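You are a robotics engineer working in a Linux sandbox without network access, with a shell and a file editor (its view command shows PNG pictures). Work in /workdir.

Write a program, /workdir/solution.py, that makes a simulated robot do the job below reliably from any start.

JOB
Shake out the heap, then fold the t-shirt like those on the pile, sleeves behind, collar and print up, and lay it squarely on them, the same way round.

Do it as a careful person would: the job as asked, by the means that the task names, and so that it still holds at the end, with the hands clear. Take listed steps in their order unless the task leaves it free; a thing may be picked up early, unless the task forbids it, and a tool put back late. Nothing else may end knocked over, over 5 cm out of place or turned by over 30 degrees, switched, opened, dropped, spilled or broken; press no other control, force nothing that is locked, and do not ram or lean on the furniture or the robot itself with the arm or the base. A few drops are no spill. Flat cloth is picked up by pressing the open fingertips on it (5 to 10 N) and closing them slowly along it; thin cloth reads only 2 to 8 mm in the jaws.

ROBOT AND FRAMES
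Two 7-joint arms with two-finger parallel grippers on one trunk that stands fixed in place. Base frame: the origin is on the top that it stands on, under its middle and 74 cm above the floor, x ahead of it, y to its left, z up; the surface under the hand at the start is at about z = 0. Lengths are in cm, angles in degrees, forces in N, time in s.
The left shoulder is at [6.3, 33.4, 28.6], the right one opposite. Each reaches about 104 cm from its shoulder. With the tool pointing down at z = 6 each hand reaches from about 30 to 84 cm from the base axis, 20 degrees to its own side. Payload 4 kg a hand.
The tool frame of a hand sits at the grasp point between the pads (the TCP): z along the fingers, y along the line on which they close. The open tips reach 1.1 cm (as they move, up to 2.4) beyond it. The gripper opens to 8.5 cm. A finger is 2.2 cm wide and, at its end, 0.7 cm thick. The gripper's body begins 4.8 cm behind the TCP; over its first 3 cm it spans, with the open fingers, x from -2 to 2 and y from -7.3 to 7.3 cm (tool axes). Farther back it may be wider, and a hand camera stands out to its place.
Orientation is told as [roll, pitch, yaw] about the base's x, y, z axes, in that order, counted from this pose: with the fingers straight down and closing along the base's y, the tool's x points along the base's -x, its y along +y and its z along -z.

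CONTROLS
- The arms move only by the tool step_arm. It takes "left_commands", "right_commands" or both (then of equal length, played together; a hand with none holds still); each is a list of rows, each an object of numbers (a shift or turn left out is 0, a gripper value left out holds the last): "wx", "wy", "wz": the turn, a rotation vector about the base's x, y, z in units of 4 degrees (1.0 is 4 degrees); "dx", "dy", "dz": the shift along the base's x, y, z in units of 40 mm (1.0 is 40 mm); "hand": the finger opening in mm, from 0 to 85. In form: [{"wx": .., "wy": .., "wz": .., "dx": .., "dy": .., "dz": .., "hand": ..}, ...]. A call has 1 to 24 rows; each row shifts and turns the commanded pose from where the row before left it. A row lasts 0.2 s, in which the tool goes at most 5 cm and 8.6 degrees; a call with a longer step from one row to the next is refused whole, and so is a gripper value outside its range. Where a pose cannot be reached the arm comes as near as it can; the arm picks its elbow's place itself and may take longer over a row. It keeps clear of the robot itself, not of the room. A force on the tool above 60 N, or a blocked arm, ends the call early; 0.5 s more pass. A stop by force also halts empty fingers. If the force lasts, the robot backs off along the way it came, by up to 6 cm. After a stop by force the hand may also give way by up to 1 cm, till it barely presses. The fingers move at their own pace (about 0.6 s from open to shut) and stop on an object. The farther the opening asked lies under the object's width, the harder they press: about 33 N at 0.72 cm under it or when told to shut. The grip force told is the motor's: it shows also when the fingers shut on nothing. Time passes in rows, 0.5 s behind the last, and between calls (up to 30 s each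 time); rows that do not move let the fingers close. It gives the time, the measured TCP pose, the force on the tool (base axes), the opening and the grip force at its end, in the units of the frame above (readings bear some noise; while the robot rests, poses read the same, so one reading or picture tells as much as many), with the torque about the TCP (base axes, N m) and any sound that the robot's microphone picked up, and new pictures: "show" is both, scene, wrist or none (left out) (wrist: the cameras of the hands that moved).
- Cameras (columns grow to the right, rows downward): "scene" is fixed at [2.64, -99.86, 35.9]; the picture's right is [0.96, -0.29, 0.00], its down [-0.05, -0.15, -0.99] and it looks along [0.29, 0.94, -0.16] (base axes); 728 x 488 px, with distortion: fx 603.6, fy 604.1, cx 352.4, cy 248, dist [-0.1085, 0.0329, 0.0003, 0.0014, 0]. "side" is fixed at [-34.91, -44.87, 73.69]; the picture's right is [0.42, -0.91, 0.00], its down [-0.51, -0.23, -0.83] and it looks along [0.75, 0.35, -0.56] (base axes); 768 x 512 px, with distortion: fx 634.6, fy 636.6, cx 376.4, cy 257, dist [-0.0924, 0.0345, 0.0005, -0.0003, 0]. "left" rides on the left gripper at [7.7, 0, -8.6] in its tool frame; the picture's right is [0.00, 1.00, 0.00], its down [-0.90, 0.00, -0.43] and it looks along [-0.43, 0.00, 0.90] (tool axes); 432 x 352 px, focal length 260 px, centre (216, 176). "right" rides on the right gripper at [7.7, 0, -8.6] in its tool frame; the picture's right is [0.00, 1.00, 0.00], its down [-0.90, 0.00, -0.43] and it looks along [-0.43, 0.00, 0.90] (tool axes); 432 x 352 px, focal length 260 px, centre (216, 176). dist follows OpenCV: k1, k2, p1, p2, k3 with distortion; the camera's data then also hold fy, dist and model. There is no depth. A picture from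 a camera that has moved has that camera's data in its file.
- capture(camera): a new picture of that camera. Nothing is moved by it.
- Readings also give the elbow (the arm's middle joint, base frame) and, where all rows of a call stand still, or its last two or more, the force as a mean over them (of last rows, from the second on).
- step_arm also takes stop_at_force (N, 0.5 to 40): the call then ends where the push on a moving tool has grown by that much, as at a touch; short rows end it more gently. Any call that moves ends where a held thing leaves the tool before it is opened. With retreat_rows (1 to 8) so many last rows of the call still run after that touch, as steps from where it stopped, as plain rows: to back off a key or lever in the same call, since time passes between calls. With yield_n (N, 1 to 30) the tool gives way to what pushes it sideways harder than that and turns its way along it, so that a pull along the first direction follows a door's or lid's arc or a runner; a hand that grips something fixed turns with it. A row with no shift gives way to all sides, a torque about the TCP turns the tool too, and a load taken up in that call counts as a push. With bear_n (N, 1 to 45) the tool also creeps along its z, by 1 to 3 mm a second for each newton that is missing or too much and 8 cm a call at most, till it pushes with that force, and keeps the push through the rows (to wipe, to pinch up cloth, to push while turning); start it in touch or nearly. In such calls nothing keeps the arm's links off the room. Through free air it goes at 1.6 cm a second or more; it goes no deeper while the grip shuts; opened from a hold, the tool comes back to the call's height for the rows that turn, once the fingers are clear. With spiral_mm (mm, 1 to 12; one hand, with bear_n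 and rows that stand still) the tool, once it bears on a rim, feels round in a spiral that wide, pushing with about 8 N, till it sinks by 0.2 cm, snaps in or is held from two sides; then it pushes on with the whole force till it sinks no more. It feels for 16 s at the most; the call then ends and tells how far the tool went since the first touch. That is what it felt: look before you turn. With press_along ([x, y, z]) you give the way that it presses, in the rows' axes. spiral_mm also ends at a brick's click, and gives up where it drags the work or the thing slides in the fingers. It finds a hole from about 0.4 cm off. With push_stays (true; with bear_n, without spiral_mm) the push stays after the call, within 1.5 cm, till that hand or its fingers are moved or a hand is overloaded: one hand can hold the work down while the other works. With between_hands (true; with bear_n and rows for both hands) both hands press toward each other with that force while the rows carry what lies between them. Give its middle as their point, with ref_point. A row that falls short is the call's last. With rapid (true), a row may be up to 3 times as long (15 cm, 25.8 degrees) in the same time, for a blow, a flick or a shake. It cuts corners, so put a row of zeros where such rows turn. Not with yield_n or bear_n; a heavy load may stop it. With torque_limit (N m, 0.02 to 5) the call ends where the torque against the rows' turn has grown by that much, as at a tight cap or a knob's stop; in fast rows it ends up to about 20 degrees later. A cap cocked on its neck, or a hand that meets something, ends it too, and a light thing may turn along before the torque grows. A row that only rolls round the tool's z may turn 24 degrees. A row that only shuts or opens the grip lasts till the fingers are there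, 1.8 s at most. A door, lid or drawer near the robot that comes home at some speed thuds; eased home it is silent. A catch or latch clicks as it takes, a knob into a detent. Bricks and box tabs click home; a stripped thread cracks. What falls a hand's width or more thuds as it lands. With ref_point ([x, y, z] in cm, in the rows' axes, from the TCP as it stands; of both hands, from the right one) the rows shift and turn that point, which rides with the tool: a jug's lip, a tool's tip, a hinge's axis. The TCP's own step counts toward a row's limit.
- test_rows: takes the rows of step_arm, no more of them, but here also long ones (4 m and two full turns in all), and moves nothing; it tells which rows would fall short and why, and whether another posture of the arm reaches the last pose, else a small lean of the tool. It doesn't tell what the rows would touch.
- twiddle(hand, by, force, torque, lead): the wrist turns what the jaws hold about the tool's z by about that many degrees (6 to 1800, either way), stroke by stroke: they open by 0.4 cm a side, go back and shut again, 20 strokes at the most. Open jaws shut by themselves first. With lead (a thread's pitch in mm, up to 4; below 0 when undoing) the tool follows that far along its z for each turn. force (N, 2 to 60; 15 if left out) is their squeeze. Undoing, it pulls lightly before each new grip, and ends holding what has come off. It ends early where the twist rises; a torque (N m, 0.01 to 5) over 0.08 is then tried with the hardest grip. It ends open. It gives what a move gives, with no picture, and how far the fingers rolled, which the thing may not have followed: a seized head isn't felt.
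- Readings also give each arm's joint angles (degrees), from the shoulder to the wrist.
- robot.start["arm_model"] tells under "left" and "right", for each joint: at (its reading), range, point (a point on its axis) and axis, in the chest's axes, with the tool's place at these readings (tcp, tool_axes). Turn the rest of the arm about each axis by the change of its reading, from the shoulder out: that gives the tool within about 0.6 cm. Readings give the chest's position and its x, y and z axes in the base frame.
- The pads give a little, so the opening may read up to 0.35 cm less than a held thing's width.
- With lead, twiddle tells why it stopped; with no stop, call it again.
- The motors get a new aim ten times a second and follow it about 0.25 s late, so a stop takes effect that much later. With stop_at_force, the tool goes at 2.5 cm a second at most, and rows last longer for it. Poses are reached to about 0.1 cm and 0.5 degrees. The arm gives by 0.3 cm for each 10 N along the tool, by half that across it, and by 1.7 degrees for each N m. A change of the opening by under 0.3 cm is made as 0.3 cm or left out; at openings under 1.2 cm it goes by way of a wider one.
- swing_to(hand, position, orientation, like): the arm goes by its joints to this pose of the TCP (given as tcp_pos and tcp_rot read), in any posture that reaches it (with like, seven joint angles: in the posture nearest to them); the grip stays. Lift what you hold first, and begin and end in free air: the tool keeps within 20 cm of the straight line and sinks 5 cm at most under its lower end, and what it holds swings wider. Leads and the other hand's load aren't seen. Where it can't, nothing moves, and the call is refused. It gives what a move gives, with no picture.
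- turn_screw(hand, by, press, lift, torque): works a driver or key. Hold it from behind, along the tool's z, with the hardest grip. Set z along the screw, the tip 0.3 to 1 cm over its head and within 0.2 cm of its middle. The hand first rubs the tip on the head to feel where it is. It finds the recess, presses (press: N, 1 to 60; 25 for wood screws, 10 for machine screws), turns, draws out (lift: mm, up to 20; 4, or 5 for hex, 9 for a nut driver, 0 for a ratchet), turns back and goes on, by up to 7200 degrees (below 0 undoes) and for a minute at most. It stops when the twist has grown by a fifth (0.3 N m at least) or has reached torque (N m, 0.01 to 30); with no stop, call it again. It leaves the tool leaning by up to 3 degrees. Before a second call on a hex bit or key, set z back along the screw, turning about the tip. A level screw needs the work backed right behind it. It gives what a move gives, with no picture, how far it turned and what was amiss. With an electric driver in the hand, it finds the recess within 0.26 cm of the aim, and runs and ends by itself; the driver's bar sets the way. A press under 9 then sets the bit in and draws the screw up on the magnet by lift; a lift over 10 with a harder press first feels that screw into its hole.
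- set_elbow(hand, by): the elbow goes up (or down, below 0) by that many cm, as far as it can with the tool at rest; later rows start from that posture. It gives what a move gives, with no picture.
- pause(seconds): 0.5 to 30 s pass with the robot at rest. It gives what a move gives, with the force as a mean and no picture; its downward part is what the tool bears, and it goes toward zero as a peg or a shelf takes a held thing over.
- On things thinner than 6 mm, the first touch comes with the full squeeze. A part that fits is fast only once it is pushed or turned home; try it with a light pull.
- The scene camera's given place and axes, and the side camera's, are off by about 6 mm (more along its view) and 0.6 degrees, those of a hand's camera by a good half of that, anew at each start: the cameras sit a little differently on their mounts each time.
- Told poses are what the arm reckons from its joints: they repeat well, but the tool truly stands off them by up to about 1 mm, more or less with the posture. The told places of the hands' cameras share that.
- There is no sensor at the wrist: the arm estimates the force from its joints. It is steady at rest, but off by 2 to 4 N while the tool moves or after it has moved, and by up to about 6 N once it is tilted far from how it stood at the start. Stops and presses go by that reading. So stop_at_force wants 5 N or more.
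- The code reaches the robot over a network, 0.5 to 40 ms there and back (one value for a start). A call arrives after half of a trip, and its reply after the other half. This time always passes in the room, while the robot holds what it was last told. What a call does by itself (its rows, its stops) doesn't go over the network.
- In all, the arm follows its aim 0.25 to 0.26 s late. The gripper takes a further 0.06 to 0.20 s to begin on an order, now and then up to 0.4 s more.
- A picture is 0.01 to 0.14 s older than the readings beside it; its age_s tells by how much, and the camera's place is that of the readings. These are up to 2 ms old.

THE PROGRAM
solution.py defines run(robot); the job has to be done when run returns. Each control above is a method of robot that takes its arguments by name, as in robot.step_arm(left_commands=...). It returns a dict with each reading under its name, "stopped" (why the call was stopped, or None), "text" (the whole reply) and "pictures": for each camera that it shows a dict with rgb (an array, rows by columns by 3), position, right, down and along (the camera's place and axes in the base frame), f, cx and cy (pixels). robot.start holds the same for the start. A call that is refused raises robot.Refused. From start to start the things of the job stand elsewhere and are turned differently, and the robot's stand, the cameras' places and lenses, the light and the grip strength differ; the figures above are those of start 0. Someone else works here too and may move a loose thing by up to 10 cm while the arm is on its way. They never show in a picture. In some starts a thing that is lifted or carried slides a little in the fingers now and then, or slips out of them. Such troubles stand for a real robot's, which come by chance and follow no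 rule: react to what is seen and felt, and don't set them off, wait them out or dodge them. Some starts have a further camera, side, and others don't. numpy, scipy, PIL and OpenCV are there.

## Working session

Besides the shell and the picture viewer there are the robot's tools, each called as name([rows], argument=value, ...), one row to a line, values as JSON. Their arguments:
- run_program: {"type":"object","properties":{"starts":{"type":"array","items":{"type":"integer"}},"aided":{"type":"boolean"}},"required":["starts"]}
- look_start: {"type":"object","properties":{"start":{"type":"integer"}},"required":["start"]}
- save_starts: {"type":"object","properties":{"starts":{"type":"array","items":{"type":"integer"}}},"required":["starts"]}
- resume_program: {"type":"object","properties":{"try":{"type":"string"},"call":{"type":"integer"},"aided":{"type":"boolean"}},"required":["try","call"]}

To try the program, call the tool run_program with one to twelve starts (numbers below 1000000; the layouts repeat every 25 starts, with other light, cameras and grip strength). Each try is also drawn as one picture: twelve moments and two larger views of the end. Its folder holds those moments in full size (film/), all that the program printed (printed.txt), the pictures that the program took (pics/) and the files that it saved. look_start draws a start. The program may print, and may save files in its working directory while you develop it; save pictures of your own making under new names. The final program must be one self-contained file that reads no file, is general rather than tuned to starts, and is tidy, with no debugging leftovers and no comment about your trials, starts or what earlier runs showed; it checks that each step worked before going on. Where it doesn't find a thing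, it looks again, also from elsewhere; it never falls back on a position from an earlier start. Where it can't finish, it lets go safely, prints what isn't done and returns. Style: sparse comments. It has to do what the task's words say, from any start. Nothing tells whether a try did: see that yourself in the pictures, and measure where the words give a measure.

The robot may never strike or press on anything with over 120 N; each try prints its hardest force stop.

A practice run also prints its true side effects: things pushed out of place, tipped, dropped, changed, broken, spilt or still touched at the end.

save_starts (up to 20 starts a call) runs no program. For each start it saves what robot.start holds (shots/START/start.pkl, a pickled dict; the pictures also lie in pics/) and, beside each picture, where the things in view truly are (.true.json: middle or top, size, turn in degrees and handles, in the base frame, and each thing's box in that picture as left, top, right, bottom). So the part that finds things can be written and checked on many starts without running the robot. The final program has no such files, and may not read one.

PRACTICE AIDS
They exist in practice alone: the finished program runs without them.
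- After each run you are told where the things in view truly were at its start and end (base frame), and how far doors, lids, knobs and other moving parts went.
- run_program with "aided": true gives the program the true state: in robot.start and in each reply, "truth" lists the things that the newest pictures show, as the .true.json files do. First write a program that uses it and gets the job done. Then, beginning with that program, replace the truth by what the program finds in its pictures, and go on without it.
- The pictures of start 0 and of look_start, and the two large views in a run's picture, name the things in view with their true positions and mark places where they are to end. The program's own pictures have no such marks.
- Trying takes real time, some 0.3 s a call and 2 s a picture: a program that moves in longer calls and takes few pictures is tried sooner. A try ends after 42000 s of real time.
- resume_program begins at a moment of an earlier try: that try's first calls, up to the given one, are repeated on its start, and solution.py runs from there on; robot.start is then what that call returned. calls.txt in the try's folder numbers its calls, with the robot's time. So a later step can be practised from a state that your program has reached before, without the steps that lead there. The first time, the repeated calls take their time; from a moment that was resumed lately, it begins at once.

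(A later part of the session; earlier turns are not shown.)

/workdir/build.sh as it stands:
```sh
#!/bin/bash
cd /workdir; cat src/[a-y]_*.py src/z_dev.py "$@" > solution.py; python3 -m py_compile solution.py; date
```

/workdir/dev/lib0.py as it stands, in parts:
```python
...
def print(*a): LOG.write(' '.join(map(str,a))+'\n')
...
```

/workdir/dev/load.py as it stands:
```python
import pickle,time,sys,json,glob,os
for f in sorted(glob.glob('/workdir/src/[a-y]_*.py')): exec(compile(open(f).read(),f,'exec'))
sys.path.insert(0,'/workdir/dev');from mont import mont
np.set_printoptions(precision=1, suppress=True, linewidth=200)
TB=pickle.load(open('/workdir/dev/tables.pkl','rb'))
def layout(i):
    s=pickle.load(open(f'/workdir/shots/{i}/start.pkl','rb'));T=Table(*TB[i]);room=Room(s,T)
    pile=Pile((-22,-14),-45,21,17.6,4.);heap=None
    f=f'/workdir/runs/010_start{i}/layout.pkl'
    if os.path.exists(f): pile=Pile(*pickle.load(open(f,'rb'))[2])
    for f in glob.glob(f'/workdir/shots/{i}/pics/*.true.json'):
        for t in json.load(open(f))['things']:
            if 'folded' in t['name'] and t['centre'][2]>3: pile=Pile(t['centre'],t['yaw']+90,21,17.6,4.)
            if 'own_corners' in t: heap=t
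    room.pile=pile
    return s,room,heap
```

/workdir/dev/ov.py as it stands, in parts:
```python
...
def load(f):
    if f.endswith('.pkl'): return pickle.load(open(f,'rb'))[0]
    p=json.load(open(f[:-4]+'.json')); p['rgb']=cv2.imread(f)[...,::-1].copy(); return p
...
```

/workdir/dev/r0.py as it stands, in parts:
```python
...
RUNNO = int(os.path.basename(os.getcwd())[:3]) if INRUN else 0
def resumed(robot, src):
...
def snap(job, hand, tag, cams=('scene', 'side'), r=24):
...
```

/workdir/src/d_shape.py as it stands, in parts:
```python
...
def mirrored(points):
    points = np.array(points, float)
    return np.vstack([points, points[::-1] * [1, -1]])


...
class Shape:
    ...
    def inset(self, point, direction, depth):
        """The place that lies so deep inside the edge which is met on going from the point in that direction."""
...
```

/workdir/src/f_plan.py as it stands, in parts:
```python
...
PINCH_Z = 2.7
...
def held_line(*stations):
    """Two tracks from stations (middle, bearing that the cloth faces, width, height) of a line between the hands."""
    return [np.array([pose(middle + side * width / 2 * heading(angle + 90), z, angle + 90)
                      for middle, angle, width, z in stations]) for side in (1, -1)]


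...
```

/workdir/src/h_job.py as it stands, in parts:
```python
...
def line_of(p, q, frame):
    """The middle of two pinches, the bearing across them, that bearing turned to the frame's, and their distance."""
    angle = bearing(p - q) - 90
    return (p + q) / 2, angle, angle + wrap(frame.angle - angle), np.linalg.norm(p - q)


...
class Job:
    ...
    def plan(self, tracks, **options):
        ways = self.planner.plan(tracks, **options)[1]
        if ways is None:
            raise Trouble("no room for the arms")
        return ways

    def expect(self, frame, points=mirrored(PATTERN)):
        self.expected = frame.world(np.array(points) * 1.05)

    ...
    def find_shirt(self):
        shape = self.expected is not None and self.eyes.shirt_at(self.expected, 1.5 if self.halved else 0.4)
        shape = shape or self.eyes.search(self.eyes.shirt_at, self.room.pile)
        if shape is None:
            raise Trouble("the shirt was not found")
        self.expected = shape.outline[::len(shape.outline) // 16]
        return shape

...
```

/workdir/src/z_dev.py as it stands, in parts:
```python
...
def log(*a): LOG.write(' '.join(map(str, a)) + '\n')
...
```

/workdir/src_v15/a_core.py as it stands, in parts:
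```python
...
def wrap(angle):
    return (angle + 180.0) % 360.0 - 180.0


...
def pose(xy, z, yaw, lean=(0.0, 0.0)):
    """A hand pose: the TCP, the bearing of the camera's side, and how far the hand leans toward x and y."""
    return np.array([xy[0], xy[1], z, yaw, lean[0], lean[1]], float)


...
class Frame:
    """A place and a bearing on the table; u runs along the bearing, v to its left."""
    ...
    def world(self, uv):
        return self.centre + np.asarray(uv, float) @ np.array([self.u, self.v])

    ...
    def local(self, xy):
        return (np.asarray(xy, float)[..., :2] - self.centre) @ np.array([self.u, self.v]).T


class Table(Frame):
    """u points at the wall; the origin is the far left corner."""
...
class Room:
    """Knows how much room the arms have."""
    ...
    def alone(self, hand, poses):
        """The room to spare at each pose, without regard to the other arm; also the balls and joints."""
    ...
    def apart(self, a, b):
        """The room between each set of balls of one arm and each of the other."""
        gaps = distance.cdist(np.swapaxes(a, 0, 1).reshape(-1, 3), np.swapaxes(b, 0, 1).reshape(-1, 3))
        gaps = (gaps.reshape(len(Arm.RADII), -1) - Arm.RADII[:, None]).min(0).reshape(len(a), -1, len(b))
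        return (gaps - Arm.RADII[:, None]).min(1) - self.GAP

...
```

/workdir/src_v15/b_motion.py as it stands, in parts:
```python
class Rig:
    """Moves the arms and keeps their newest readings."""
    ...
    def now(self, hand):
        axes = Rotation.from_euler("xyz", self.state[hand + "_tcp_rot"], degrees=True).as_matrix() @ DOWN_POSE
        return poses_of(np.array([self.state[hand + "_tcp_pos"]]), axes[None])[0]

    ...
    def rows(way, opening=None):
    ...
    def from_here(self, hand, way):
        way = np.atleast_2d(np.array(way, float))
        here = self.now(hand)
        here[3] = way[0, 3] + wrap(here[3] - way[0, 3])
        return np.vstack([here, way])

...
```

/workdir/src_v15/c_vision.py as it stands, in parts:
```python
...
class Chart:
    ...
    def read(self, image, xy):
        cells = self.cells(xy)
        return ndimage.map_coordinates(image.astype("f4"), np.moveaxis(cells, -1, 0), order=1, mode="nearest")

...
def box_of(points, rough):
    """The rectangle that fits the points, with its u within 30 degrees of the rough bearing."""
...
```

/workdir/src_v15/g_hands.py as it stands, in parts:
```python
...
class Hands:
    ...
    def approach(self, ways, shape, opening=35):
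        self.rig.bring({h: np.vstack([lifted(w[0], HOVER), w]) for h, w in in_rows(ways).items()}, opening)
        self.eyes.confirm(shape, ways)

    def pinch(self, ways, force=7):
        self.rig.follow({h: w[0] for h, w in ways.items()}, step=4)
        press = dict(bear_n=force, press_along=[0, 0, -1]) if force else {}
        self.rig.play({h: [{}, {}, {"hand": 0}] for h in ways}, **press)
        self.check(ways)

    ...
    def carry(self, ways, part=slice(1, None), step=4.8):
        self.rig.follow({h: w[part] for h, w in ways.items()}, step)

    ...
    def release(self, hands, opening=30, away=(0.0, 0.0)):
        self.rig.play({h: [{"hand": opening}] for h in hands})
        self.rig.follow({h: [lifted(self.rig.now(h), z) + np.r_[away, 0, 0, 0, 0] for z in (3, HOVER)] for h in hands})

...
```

View /workdir/dev/a.png

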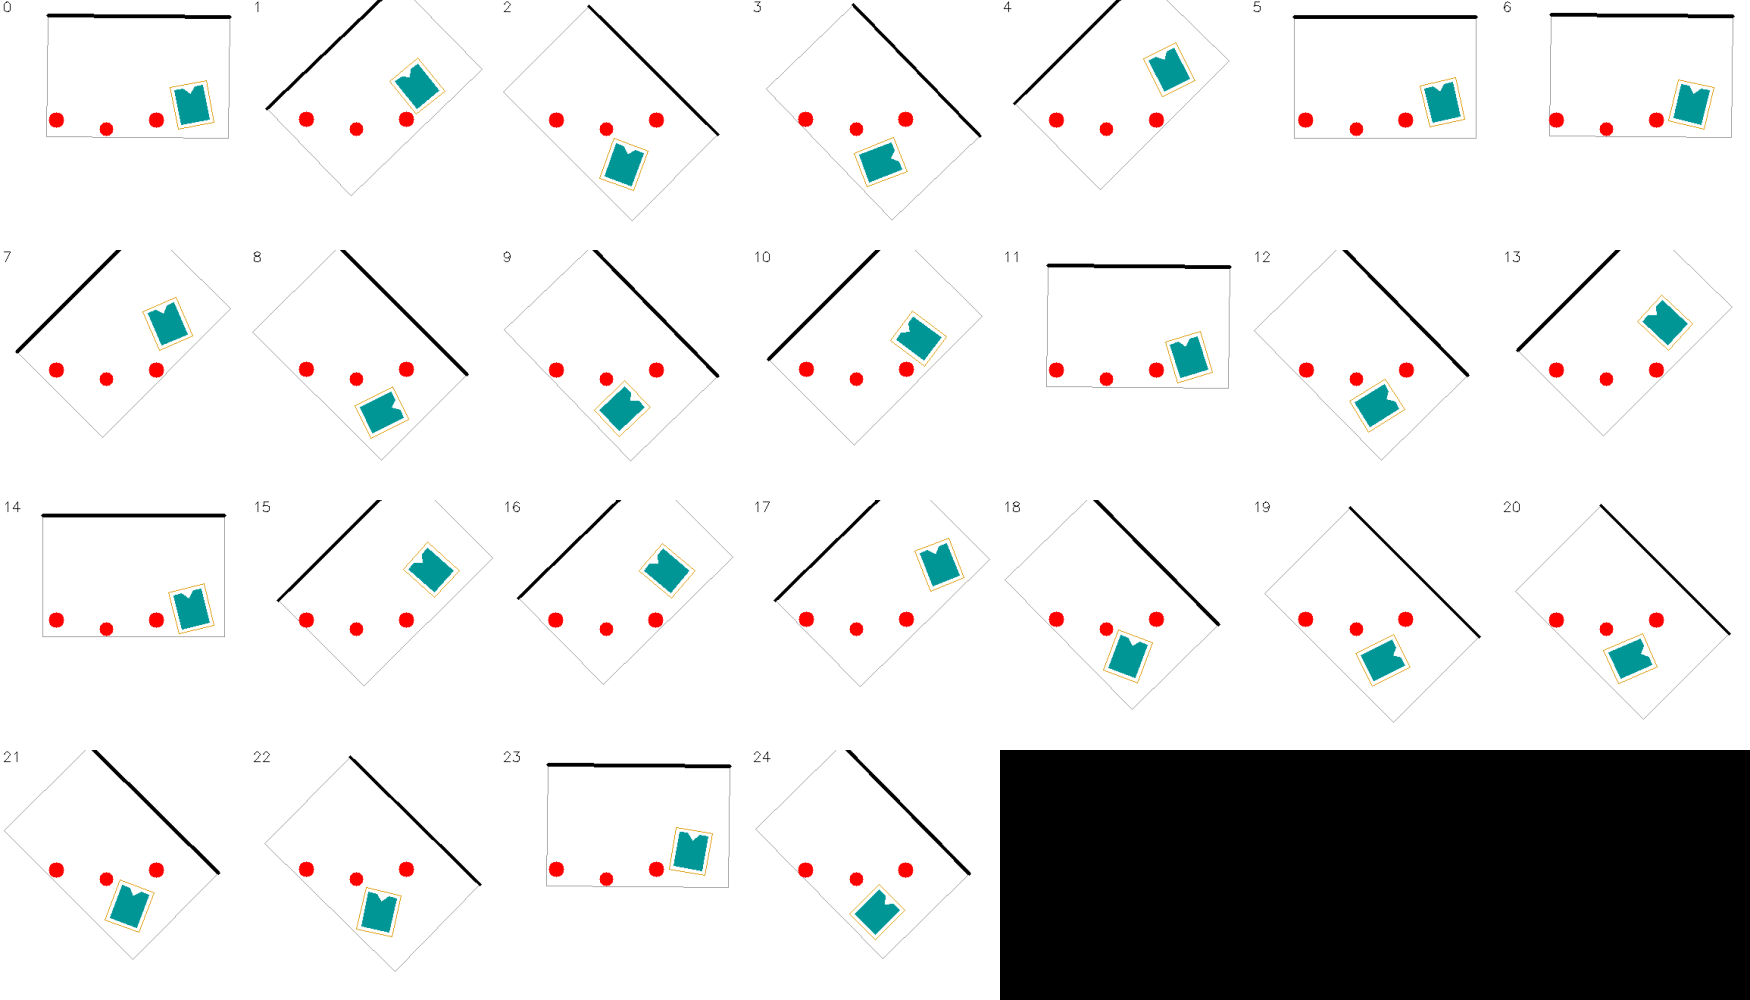

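```bash
cd /workdir && cat dev/r3.py | head -50; cat > dev/r4.py <<'E'
def two(job, ang, half, top, turn, tag, lean=15):
    shape = job.find_shirt()
    box, size = box_of(shape.chart.xy[shape.mask], ang); log('BOX', box.centre, box.angle, size)
    grips = [shape.inset(box.world((-9, s * half)), -box.u, 0.3) for s in (1, -1)]
    mid, a, _, span = line_of(*grips, box)
    G = Frame((41, 3), a + turn)
    st = [(mid, a, span, PINCH_Z), (mid + 3 * box.u * (top > 20), a, span + .5, top / 2 + 1), (mid + 6 * box.u * (top > 20), a, span + .5, top), (G.world((16, 0)), G.angle, span + .5, top)]
    st += [(G.world((14, 0)), G.angle, span + .5, min(top, 21.5)), (G.world((2, 0)), G.angle, span + .5, min(top, 14)), (G.world((-8, 0)), G.angle, span + .5, 6), (G.world((-11, 0)), G.angle, span + .5, 3.5)]
    job.history.append(tag)
    ways = job.plan(held_line(*st), turns=(0,))
    job.hands.approach(ways, shape); job.hands.pinch(ways); snap(job, 'right', tag + ' pinch', ('scene',))
    for i, j in ((1, 3), (3, 5), (5, 6), (6, 9)):
        job.hands.carry(ways, slice(i, j), 3.5); snap(job, 'right', f'{tag} {j}', ('scene',))
    job.hands.release(ways, 35)
    job.expect(G, mirrored([(-12, 11), (12, 11)])); job.find_shirt()
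def run(robot):
    job = resumed(robot, '016_start202'); job.halved = True
    job.expect(Frame((47.8, 2.8), 316), mirrored([(-12, 11), (12, 11)]))
    two(job, 316, *{29: (6.5, 27, 44), 30: (5, 27, 44), 31: (6.5, 10, 44)}[RUNNO], 'two')
E
./build.sh dev/r0.py dev/r4.py
```

```text
def tow(job, ang, side, grip, opening, segs, z, tag, L=17, lean=0, pz=4, force=7):
    """side: bearing of the pull relative to the collar direction"""
    shape = job.find_shirt()
    box, size = box_of(shape.chart.xy[shape.mask], ang); log('BOX', box.centre, round(box.angle), size, 'expected', ang)
    d = heading(box.angle + side); g = shape.inset(box.centre + 9 * d, d, grip); th = box.angle + side; ax = g - L * d
    rows = [pose(g, pz, th + 90)]
    for length, turn in segs:
        n = int(max(length / 3, abs(turn) / 10)) + 1
        for k in range(n):
            ax = ax + length / n * heading(th + turn / n / 2); th += turn / n
            rows.append(pose(ax + L * heading(th), z, th + 90, lean * heading(th) * min(1, len(rows) / 2)))
    rows = np.array(rows); rows[1, 2] = min(z, 7); rows[-1, 2] = 4; rows[-1, 4:] *= .7; rows[-2, 2] = min(z, 7)
    job.history.append(tag)
    ways = job.planner.plan([rows], turns=(0,))[1]; hand, = ways
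    job.hands.approach(ways, shape, opening); job.hands.pinch(ways, force); 
    n = len(rows); job.hands.carry(ways, slice(1, n - 3), 3); snap(job, hand, tag, ('scene',), 20); job.hands.carry(ways, slice(n - 3, None), 3)
    job.hands.release(ways, opening)
    job.expect(Frame(rows[-1, :2] - 9 * heading(th), th), mirrored([(-12, 11), (12, 11)]))
    return th - side
def run(robot):
    job = resumed(robot, '015_start202')
    job.halved = True; job.expect(Frame((47.5, 3), 316), mirrored([(-12, 10), (12, 10)]))
    grip, op, z, segs = {25: (-0.2, 35, 6, [(21, 0)]), 26: (-0.2, 35, 6, [(8, 0), (10, -45)]), 27: (-0.7, 35, 6, [(2, 0), (26, 90)])}[RUNNO]
    a = tow(job, 316, 180, grip, op, segs, z, f'{grip} z{z}')
    job.find_shirt()
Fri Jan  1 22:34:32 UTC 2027
```

resume_program(try="016_start202", call=153, aided=true)

```text
start 202: the program ran to its end; ended at 290 s after 24 calls; force stops 0; side effects: none; picture: runs/029_start202/film.png
truly, at the start (base frame, cm): rumpled teal t-shirt middle [13.8, 12.1, 3.2], its own corners (two of the hem, then the upper outer ends) [[9.0, 18.5, 0.1], [13.7, 12.9, 0.1], [8.3, 2.6, 0.1], [17.2, 21.0, 0.1]], the middle of its top edge [16.6, 3.9, 0.5], 21% lying open
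truly, at the end (base frame, cm): rumpled teal t-shirt middle [38.9, 4.9, 1.3], its own corners (two of the hem, then the upper outer ends) [[46.7, 12.0, 1.2], [46.8, 1.2, 1.7], [45.5, -0.3, 1.3], [41.7, 11.0, 1.2]], the middle of its top edge [49.4, 5.3, 0.3], 29% lying open
```

```bash
cd /workdir; W=280 python3 dev/snaps.py 7 29; cut -c1-230 runs/029_start202/log.txt | tail -22
```

```text
#5 [6s t=265.7] step_arm/12 approach>bring>travel  l [44.7, 14.9, 12.7] F[-0.4, 1.3, 1.7] w3.52/0.1 q[12, 40, 7, 94, -30, 70, -36]
#6 [8s t=268.5] step_arm/8 approach>bring>travel  r [35.6, 5.4, 12.7] F[1.3, -0.1, -0.5] w3.55/0.0 q[44, 28, -14, 110, 19, 29, -25]
#7 [9s t=269.3] set_elbow/0 bring>travel>raise_elbow  r [35.6, 5.4, 12.7] F[1.3, -0.2, -0.5] w3.55/0.1 q[44, 28, -14, 110, 19, 29, -25]
MOVE two {'l': ([44.7, 14.8, 2.7, 45.6], [30.1, 9.8, 3.5]), 'r': ([35.6, 5.5, 2.7, 45.6], [29.9, -3.7, 3.5])}
#8 [18s t=270.4] step_arm/3 run>two>pinch  l [44.9, 14.7, 3.2] F[-0.6, -0.4, 6.9] w3.55/1.0 q[12, 50, 6, 96, -34, 59, -28] | r [35.8, 5.6, 3.1] F[-0.3, -1.8, 7.7] w3.6/0.4 q[50, 40, -5, 114, 24, 13, -31]
#9 [50s t=272.0] step_arm/3 run>two>pinch  l [44.9, 14.6, 3.3] F[1.3, -1.4, 9.6] w0.43/34.9 q[12, 50, 6, 96, -34, 59, -29] | r [35.8, 5.8, 3.3] F[-0.9, 0.0, 7.4] w0.55/34.9 q[50, 40, -5, 114, 24, 13, -31]
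#10 capture scene two>snap>picture
#11 [93s t=274.1] step_arm/8 run>two>carry  l [48.9, 10.8, 26.7] F[-2.7, -1.5, 1.4] w0.4/34.7 q[20, 46, 10, 53, -25, 110, -58] | r [39.7, 1.0, 26.7] F[-0.2, 2.5, -0.6] w0.53/34.5 q[46, 18, -13, 97, 26, 57, -25]
#12 capture scene two>snap>picture
#13 [135s t=276.7] step_arm/10 run>two>carry  l [55.3, 9.7, 21.6] F[-0.8, -2.9, 1.1] w0.4/34.8 q[25, 44, 21, 63, -31, 89, -93] | r [54.9, -3.6, 21.5] F[-1.7, 3.9, -0.7] w0.48/34.8 q[13, 25, -27, 107, 46, 22, 17]
#14 capture scene two>snap>picture
#15 [160s t=278.2] step_arm/5 run>two>carry  l [43.1, 9.7, 14.0] F[-2.1, -4.2, 1.9] w0.36/34.8 q[28, 45, 19, 82, -32, 85, -88] | r [43.0, -3.8, 14.0] F[-2.0, 5.5, 0.0] w0.48/34.8 q[11, 27, -34, 118, 38, 21, 18]
#16 capture scene two>snap>picture
#17 [190s t=280.0] step_arm/5 run>two>carry  l [30.2, 9.9, 3.7] F[1.1, -4.5, 5.9] w0.36/35.0 q[31, 46, 14, 112, -40, 58, -76] | r [30.1, -3.6, 3.7] F[-0.7, 4.5, 1.0] w0.48/35.0 q[71, 35, 24, 141, 36, -18, -1]
#18 capture scene two>snap>picture
#19 [225s t=282.0] step_arm/1 run>two>release  l [30.3, 9.9, 3.8] F[-0.8, -1.2, 4.6] w3.52/0.0 q[31, 45, 14, 112, -40, 57, -76] | r [30.1, -3.4, 3.7] F[1.0, -0.7, -1.5] w3.48/0.1 q[71, 35, 25, 141, 36, -19, 0]
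#20 [236s t=283.4] step_arm/3 run>two>release  l [30.0, 10.0, 13.5] F[-1.5, 1.1, 0.3] w3.48/0.0 q[34, 33, 17, 109, -34, 70, -86] | r [30.0, -3.9, 13.6] F[-0.7, -0.2, -0.7] w3.48/0.1 q[39, 15, -16, 134, 36, 13, 1]
#21 [238s t=287.0] step_arm/14 look_at>bring>travel  l [35.2, 3.0, 39.1] F[-0.4, 2.1, -0.1] w8.52/0.2 q[50, 12, 1, 78, 5, 86, -49]
#22 [240s t=289.3] step_arm/9 look_at>bring>travel  r [30.4, -21.6, 30.0] F[0.2, -0.5, 0.1] w8.47/0.1 q[13, -4, -10, 112, -1, 72, 1]
#23 [241s t=290.3] pause/0 shirt_at>look_at>settle  
#24 capture left look_at>view>picture
LOOK 1 area 422 sun 36 at [39.7  5.1] views 1 hems [] open 0.29 top 3.3
```

View /workdir/dev/a.png

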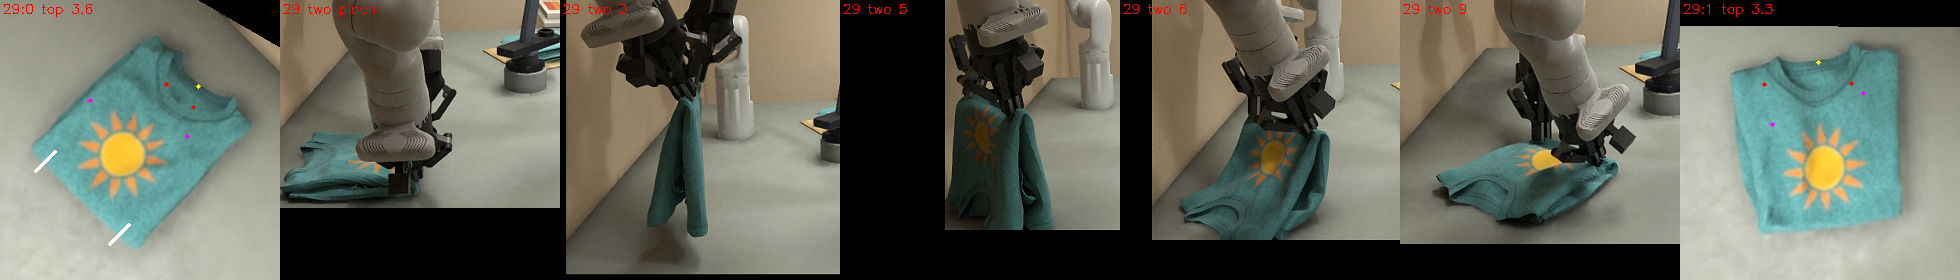

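```bash
cd /workdir && cat > dev/r5.py <<'E'
def run(robot):
    room = Room(robot.start, Table((80.9, 11), -45)); rig = Rig(robot, room)
    def test(ways, tag):
        ways = {h: rig.from_here(h, w) for h, w in ways.items()}
        t = time.time()
        try: r = robot.test_rows(**{h + '_commands': rig.rows(w) for h, w in ways.items()})
        except robot.Refused as e: r = str(e)
        log(tag, f'{time.time()-t:.1f}s', r if isinstance(r, str) else {k: v for k, v in r.items() if k != 'pictures'})
    log(robot.start['arm_model'])
    log(rig.now('left'), rig.now('right'))
    test({'left': [pose((30, 0), 30, 0), pose((0, 0), 30, 0)]}, 'into mast')
    test({'left': [pose((30, -20), 30, 0), pose((6, -33), 30, 0)]}, 'into base')
    test({'left': [pose((20, -16), 30, 0), pose((0, -18), 28, 0, (10, 10)), pose((-15, -16), 27, 0, (30, 5)), pose((-25, -8), 15, 0, (45, -15)), pose((-31.5, -2.6), 8, 0, (45, -25))]}, 'gap')
    test({'left': [pose((40, -20), 30, 0), pose((40, -25), 30, 0)], 'right': [pose((40, -40), 30, 0), pose((40, -30), 30, 0)]}, 'hands')
    test({'left': [pose((40, -20), 30, 0), pose((60, -80), 30, 0)]}, 'far')
E
./build.sh dev/r0.py dev/r5.py
```

```text
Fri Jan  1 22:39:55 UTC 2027
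```

run_program(starts=[202], aided=true)

```text
start 202: the program ran to its end; ended at 0 s after 5 calls; force stops 0; side effects: none; picture: runs/030_start202/film.png
truly, at the start (base frame, cm): rumpled teal t-shirt middle [13.8, 12.1, 3.2], its own corners (two of the hem, then the upper outer ends) [[9.0, 18.5, 0.1], [13.7, 12.9, 0.1], [8.3, 2.6, 0.1], [17.2, 21.0, 0.1]], the middle of its top edge [16.6, 3.9, 0.5], 21% lying open
truly, at the end (base frame, cm): rumpled teal t-shirt middle [13.8, 12.1, 3.2], its own corners (two of the hem, then the upper outer ends) [[9.0, 18.5, 0.1], [13.7, 12.9, 0.1], [8.3, 2.6, 0.1], [17.2, 21.0, 0.1]], the middle of its top edge [16.6, 3.9, 0.5], 21% lying open
```

```bash
cd /workdir && cat runs/030_start202/log.txt | cut -c1-2500
```

```text
{'left': {'at': [0.28, 10.28, 30.72, 98.43, -5.47, 72.83, -148.38], 'range': [[-175.0, 175.0], [-126.0, 126.0], [-175.0, 175.0], [2.0, 145.0], [-175.0, 175.0], [-117.0, 117.0], [-175.0, 175.0]], 'point': [[6.0, 33.0, -12.83], [6.0, 33.54, 0.0], [9.76, 34.16, 20.7], [13.83, 33.59, 41.35], [31.09, 43.49, 35.12], [39.72, 48.79, 31.98], [39.71, 48.77, 15.24]], 'axis': [[0.0, 0.0, -1.0], [0.0048, 1.0, 0.0], [0.1784, -0.0009, 0.984], [-0.4985, 0.8621, 0.0911], [0.813, 0.5014, -0.296], [-0.5249, 0.8512, 0.0001], [-0.0008, -0.0004, -1.0]], 'slides': [False, False, False, False, False, False, False], 'tcp': [39.7, 48.76, 1.03], 'tool_axes': [[-1.0, -0.0007, 0.0008], [-0.0007, 1.0, -0.0004], [-0.0008, -0.0004, -1.0]]}, 'right': {'at': [50.92, 25.1, 0.76, 66.09, -0.36, 88.81, 129.78], 'range': [[-175.0, 175.0], [-126.0, 126.0], [-175.0, 175.0], [2.0, 145.0], [-175.0, 175.0], [-117.0, 117.0], [-175.0, 175.0]], 'point': [[6.0, -33.0, -12.83], [6.42, -33.34, 0.0], [12.54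, -26.81, 19.06], [17.67, -19.48, 38.1], [30.51, -3.05, 37.67], [37.27, 5.1, 37.45], [37.25, 5.12, 20.7]], 'axis': [[0.0, 0.0, 1.0], [-0.7763, 0.6304, 0.0], [-0.2674, -0.3293, -0.9056], [-0.7687, 0.6396, -0.0056], [-0.6395, -0.7685, 0.0208], [-0.7686, 0.6397, 0.0007], [0.0006, -0.0004, 1.0]], 'slides': [False, False, False, False, False, False, False], 'tcp': [37.24, 5.12, 6.5], 'tool_axes': [[-1.0, -0.0001, 0.0006], [-0.0001, 1.0, 0.0004], [-0.0006, 0.0004, -1.0]]}}
[ 39.7  48.8  29.6 180.   -0.   -0. ] [ 37.2   5.1  35.1 180.   -0.   -0. ]
into mast 0.3s {'stopped': None, 'text': 'left hand would fall short: row 1, 2 (row 1: the arm would meet the other arm; short by 33.5 cm and 121.0 degrees; no clear posture reaches the last pose from here; it does with the tool turned by [15.0, 0.0, 0.0] degrees about the base axes)', 'left hand would fall short': 'row 1, 2 (row 1: the arm would meet the other arm; short by 33.5 cm and 121.0 degrees; no clear posture reaches the last pose from here; it does with the tool turned by [15.0, 0.0, 0.0] degrees about the base axes)', 'truth': [{'name': 'rumpled teal t-shirt', 'centre': [13.8, 12.1, 3.2], 'corners': [[6.6, 1.6, 0.8], [15.6, 1.4, 0.2], [18.1, 23.6, 0.3], [12.4, 23.4, 0.4]], 'top_z': 11.1, 'own_corners': [[9.0, 18.5, 0.1], [13.7, 12.9, 0.1], [8.3, 2.6, 0.1], [17.2, 21.0, 0.1]], 'lies_open': 0.21, 'neck': [16.6, 3.9, 0.5]}]}
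into base 0.3s {'stopped': None, 'text': 'left hand would fall short: row 1, 2 (row 1: the arm would meet the other arm; short by 48.6 cm and 126.0 degrees; no clear posture reaches the last pose from here)', 'left hand would fall short': 'row 1, 2 (row 1: the arm would meet the other arm; short by 48.6 cm and 126.0 degrees; no clear posture reaches the last pose from here)', 'truth': [{'name': 'rumpled teal t-shirt', 'centre': [13.8, 12.1, 3.2], 'corners': [[6.6, 1.6, 0.8], [15.6, 1.4, 0.2], [18.1, 23.6, 0.3], [12.4, 23.4, 0.4]], 'top_z': 11.1, 'own_corners': [[9.0, 18.5, 0.1], [13.7, 12.9, 0.1], [8.3, 2.6, 0.1], [17.2, 21.0, 0.1]], 'lies_open': 0.21, 'neck': [16.6, 3.9, 0.5]}]}
gap 0.3s {'stopped': None, 'text': 'left hand would fall short: row 1, 2, 3, 4, 5 (row 1: the arm would meet the other arm; short by 45.1 cm and 120.0 degrees; another posture of the arm reaches the last pose)', 'left hand would fall short': 'row 1, 2, 3, 4, 5 (row 1: the arm would meet the other arm; short by 45.1 cm and 120.0 degrees; another posture of the arm reaches the last pose)', 'truth': [{'name': 'rumpled teal t-shirt', 'centre': [13.8, 12.1, 3.2], 'corners': [[6.6, 1.6, 0.8], [15.6, 1.4, 0.2], [18.1, 23.6, 0.3], [12.4, 23.4, 0.4]], 'top_z': 11.1, 'own_corners': [[9.0, 18.5, 0.1], [13.7, 12.9, 0.1], [8.3, 2.6, 0.1], [17.2, 21.0, 0.1]], 'lies_open': 0.21, 'neck': [16.6, 3.9, 0.5]}]}
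hands 0.5s {'stopped': None, 'text': 'left hand would fall short: row 1, 2 (row 1: joint 6, 7 at its end (1 is at the shoulder); short by 46.2 cm and 121.0 degrees; no clear posture reaches the last pose from here; it does with the tool turned by [-11.0, -11.0, 0.0] degrees about the base axes)\nright hand would fall short: row 1, 2 (row 1: joint 6, 7 at its end (1 is at the shoulder); short by 22.8 cm and 90.0 degrees; another posture of the arm reaches the last pose)', 'left hand would fall short': 'row 1, 2 (row 1: joint 6, 7 at its end (1 is at the shoulder); short by 46.2 cm and 121.0 degrees; no clear posture reaches the last pose from here; it does with the tool turned by [-11.0, -11.0, 0.0] degrees about the base axes)', 'right hand would fall short': 'row 1, 2 (row 1: joint 6, 7 at its end (1 is at the shoulder); short by 22.8 cm and 90.0 degrees; another posture of the arm reaches the last pose)', 'truth': [{'name': 'rumpled teal t-shirt', 'centre': [13.8, 12.1, 3.2], 'corners': [[6.6, 1.6, 0.8], [15.6, 1.4, 0.2], [18.1, 23.6, 0.3], [12.4, 23.4, 0.4]], 'top_z': 11.1, 'own_corners': [[9.0, 18.5, 0.1], [13.7, 12.9, 0.1], [8.3, 2.6, 0.1], [17.2, 21.0, 0.1]], 'lies_open': 0.21, 'neck': [16.6, 3.9, 0.5]}]}
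far 0.3s {'stopped': None, 'text': 'left hand would fall short: row 1, 2 (row 1: the arm would meet the other arm; short by 49.7 cm and 130.0 degrees; no clear posture reaches the last pose from here)', 'left hand would fall short': 'row 1, 2 (row 1: the arm would meet the other arm; short by 49.7 cm and 130.0 degrees; no clear posture reaches the last pose from here)', 'truth': [{'name': 'rumpled teal t-shirt', 'centre': [13.8, 12.1, 3.2], 'corners': [[6.6, 1.6, 0.8], [15.6, 1.4, 0.2], [18.1, 23.6, 0.3], [12.4, 23.4, 0.4]], 'top_z': 11.1, 'own_corners': [[9.0, 18.5, 0.1], [13.7, 12.9, 0.1], [8.3, 2.6, 0.1], [17.2, 21.0, 0.1]], 'lies_open': 0.21, 'neck': [16.6, 3.9, 0.5]}]}
```

```bash
cd /workdir && head -c 1200 runs/029_start202/calls.txt; cat > dev/t1.py <<'E'
exec(open('/workdir/dev/load.py').read())
L=np.array([(a,b) for a in range(-60,61,10) for b in range(-60,61,10) if np.hypot(a,b)<=62],float)
def opts(room,hand,xy,z,ang):
    P=np.array([pose(xy,z,ang+90+t+f,l) for t in(-20,0,20) for f in(0,180) for l in L])
    r,b,q=room.alone(hand,P);c=np.linalg.norm(P[:,4:],axis=1)
    k=np.argsort(-np.minimum(r,1.5)+c/200)[:300];return P[k],r[k],b[k],q[k]
for i in range(25):
    s,room,h=layout(i);p=room.pile;o=[]
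    for u,z in ((-10.5,9),(-5,10),(2,18),(14,25)):
        best=None
        for sg in (1,-1):
            A=opts(room,'left',p.world((u,6.5*sg)),z,p.angle);B=opts(room,'right',p.world((u,-6.5*sg)),z,p.angle)
            m=np.minimum(np.minimum(A[1][:,None],B[1]),room.apart(A[2],B[2]))
            la=np.linalg.norm(A[0][:,4:],axis=1)[:,None];lb=np.linalg.norm(B[0][:,4:],axis=1)
            sc=np.minimum(m,0.5)-la/100-lb/200;a,b=np.unravel_index(sc.argmax(),sc.shape)
            if best is None or sc.max()>best[0]: best=(sc.max(),f'{sg:+d} m{m[a,b]:+.1f} L{(p.local(p.centre+A[0][a,4:])).round().astype(int)} R{(p.local(p.centre+B[0][b,4:])).round().astype(int)}')
        o.append(best[1])
    print(i,round(wrap(p.angle)),' | '.join(o))
E
OPENBLAS_NUM_THREADS=1 python3 dev/t1.py
```

```text
1 2.2 s capture
2 2.4 s capture
3 2.4 s capture
4 2.5 s capture
5 5.9 s step_arm
6 9.0 s step_arm
7 12.4 s swing_to
8 16.3 s step_arm
9 17.3 s pause
10 17.3 s capture
11 19.6 s step_arm
12 20.6 s pause
13 20.6 s capture
14 24.7 s step_arm
15 25.7 s pause
16 25.7 s capture
17 26.4 s capture
18 26.5 s capture
19 26.6 s capture
20 26.7 s capture
21 31.2 s step_arm
22 32.2 s pause
23 32.3 s capture
24 34.0 s step_arm
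25 34.0 s capture
26 35.2 s step_arm
27 39.0 s step_arm
28 40.5 s step_arm
29 41.8 s step_arm
30 43.0 s step_arm
31 44.9 s step_arm
32 45.9 s pause
33 46.0 s capture
34 51.6 s step_arm
35 54.0 s step_arm
36 54.0 s capture
37 54.2 s capture
38 55.4 s step_arm
39 58.3 s step_arm
40 60.9 s step_arm
41 66.0 s step_arm
42 66.7 s step_arm
43 69.0 s step_arm
44 72.8 s step_arm
45 75.1 s step_arm
46 76.4 s step_arm
47 79.0 s step_arm
48 81.5 s swing_to
49 85.8 s step_arm
50 86.8 s pause
51 86.9 s capture
52 90.2 s step_arm
53 92.9 s step_arm
54 94.0 s set_elbow
55 94.0 s capture
56 94.2 s capture
57 95.4 s pause
58 98.7 s step_arm
59 99.5 s set_elbow
60 102.2 s step_arm
61 103.2 s pause
62 103.2 s capture
63 105.9 s step_arm
64 106.9 s pause
65 106.9 s capture
66 110.0 s step_arm
0 11 +1 m-0.2 L[47 32] R[0 0] | +1 m+1.2 L[37 34] R[0 0] | +1 m+0.6 L[16 28] R[0 0] | +1 m+1.2 L[-4 31] R[0 0]
1 39 +1 m+0.8 L[36 -3] R[  1 -14] | +1 m+0.8 L[14  1] R[-13 -16] | +1 m+1.3 L[6 8] R[-6 -8] | +1 m+0.9 L[0 0] R[-13 -16]
2 -20 +1 m+0.6 L[0 0] R[-19  -7] | +1 m+1.1 L[-3  9] R[ 3 -9] | +1 m+0.9 L[-7 19] R[0 0] | +1 m+0.5 L[13 -6] R[ 10 -28]
3 -69 -1 m+0.7 L[-4 -9] R[13  6] | -1 m+0.6 L[-13  -6] R[4 9] | -1 m+0.7 L[-26 -11] R[0 0] | +1 m+1.1 L[-6 13] R[19 -7]
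4 27 +1 m+1.3 L[ 9 18] R[0 0] | +1 m+0.9 L[5 9] R[-5 -9] | +1 m+1.1 L[-4 13] R[-5 -9] | +1 m+0.6 L[ 0 22] R[0 0]
5 13 +1 m+1.2 L[48 30] R[0 0] | +1 m+0.9 L[26 25] R[0 0] | +1 m+0.7 L[16 27] R[0 0] | +1 m+1.0 L[-3 31] R[0 0]
6 -13 +1 m-0.6 L[42 40] R[0 0] | +1 m+1.5 L[13 34] R[0 0] | +1 m+0.6 L[-7 29] R[-2 10] | +1 m+0.4 L[-19  37] R[0 0]
7 23 +1 m+1.2 L[4 9] R[-4 -9] | +1 m+1.2 L[4 9] R[-4 -9] | +1 m+1.2 L[4 9] R[-4 -9] | +1 m+0.5 L[-5 13] R[ 9 -4]
8 -64 -1 m+0.6 L[-4 -9] R[13  5] | -1 m+1.4 L[-18 -14] R[0 0] | +1 m+0.6 L[13 27] R[0 0] | +1 m+0.6 L[-5 13] R[13  5]
9 -46 +1 m+0.8 L[0 0] R[-14 -14] | +1 m+0.8 L[-14  14] R[0 0] | +1 m+0.6 L[-28  -1] R[  0 -14] | +1 m+0.6 L[0 0] R[-14 -14]
10 53 +1 m+0.3 L[28 -4] R[-16 -12] | +1 m+0.7 L[28 -4] R[-16 -12] | +1 m+0.6 L[8 6] R[-22  -4] | +1 m+1.2 L[0 0] R[-16 -12]
11 17 +1 m-0.1 L[47 17] R[0 0] | +1 m+0.1 L[47 17] R[0 0] | +1 m+0.7 L[28 23] R[0 0] | +1 m+1.8 L[ 9 29] R[0 0]
12 -58 +1 m+0.8 L[-14  -3] R[  3 -14] | -1 m+0.7 L[-19 -12] R[ 9 -5] | +1 m+0.9 L[19 12] R[0 0] | +1 m+0.6 L[0 0] R[ 20 -24]
13 47 +1 m+1.3 L[15 14] R[0 0] | +1 m+1.2 L[7 7] R[-7 -7] | +1 m+1.2 L[7 7] R[-7 -7] | +1 m+1.2 L[7 7] R[-7 -7]
14 14 +1 m-0.3 L[46 19] R[0 0] | +1 m+0.2 L[36 22] R[0 0] | +1 m+1.1 L[27 24] R[0 0] | +1 m+1.6 L[ 7 29] R[0 0]
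15 48 +1 m+0.8 L[30 27] R[0 0] | +1 m+1.2 L[22 20] R[0 0] | +1 m+2.2 L[22 20] R[0 0] | +1 m+0.7 L[ 8 21] R[0 0]
16 50 +1 m+1.2 L[15 13] R[0 0] | +1 m+1.2 L[15 13] R[0 0] | +1 m+1.2 L[8 6] R[-8 -6] | +1 m+1.2 L[8 6] R[-8 -6]
17 21 +1 m+2.1 L[14 37] R[0 0] | +1 m+0.8 L[-8 35] R[0 0] | +1 m+2.5 L[ 5 41] R[0 0] | +1 m+1.5 L[-4 45] R[0 0]
18 -21 +1 m+0.7 L[-4  9] R[ 4 -9] | +1 m+0.9 L[-13   6] R[ 4 -9] | +1 m+0.9 L[-26  12] R[0 0] | +1 m+0.9 L[0 0] R[ -8 -35]
19 -63 +1 m+0.6 L[-13  -4] R[  4 -13] | -1 m+1.0 L[-18 -13] R[0 0] | +1 m+1.1 L[ 9 18] R[0 0] | +1 m+0.7 L[-4 13] R[ 9 -5]
20 -66 +1 m+0.6 L[-13  -5] R[ -8 -18] | -1 m+1.2 L[-17 -14] R[0 0] | +1 m+1.3 L[ 8 18] R[0 0] | +1 m+0.9 L[-5 13] R[18 -8]
21 -20 +1 m+1.3 L[-3  9] R[ -6 -13] | +1 m+1.1 L[-7 19] R[0 0] | +1 m+0.8 L[-26  12] R[0 0] | +1 m+0.8 L[0 0] R[ -8 -35]
22 -13 +1 m+1.7 L[-2 10] R[12 -8] | +1 m+0.6 L[-4 20] R[0 0] | +1 m+0.9 L[-14  17] R[0 0] | +1 m+0.5 L[10  2] R[  7 -29]
23 -10 +1 m+0.2 L[44 38] R[0 0] | +1 m+1.5 L[14 33] R[0 0] | +1 m+0.9 L[-5 30] R[0 0] | +1 m+1.1 L[-17  38] R[0 0]
24 -45 +1 m+0.6 L[-7  7] R[  0 -14] | +1 m+0.6 L[-21   7] R[0 0] | +1 m+1.5 L[21 21] R[0 0] | +1 m+0.6 L[7 7] R[-14   0]
```

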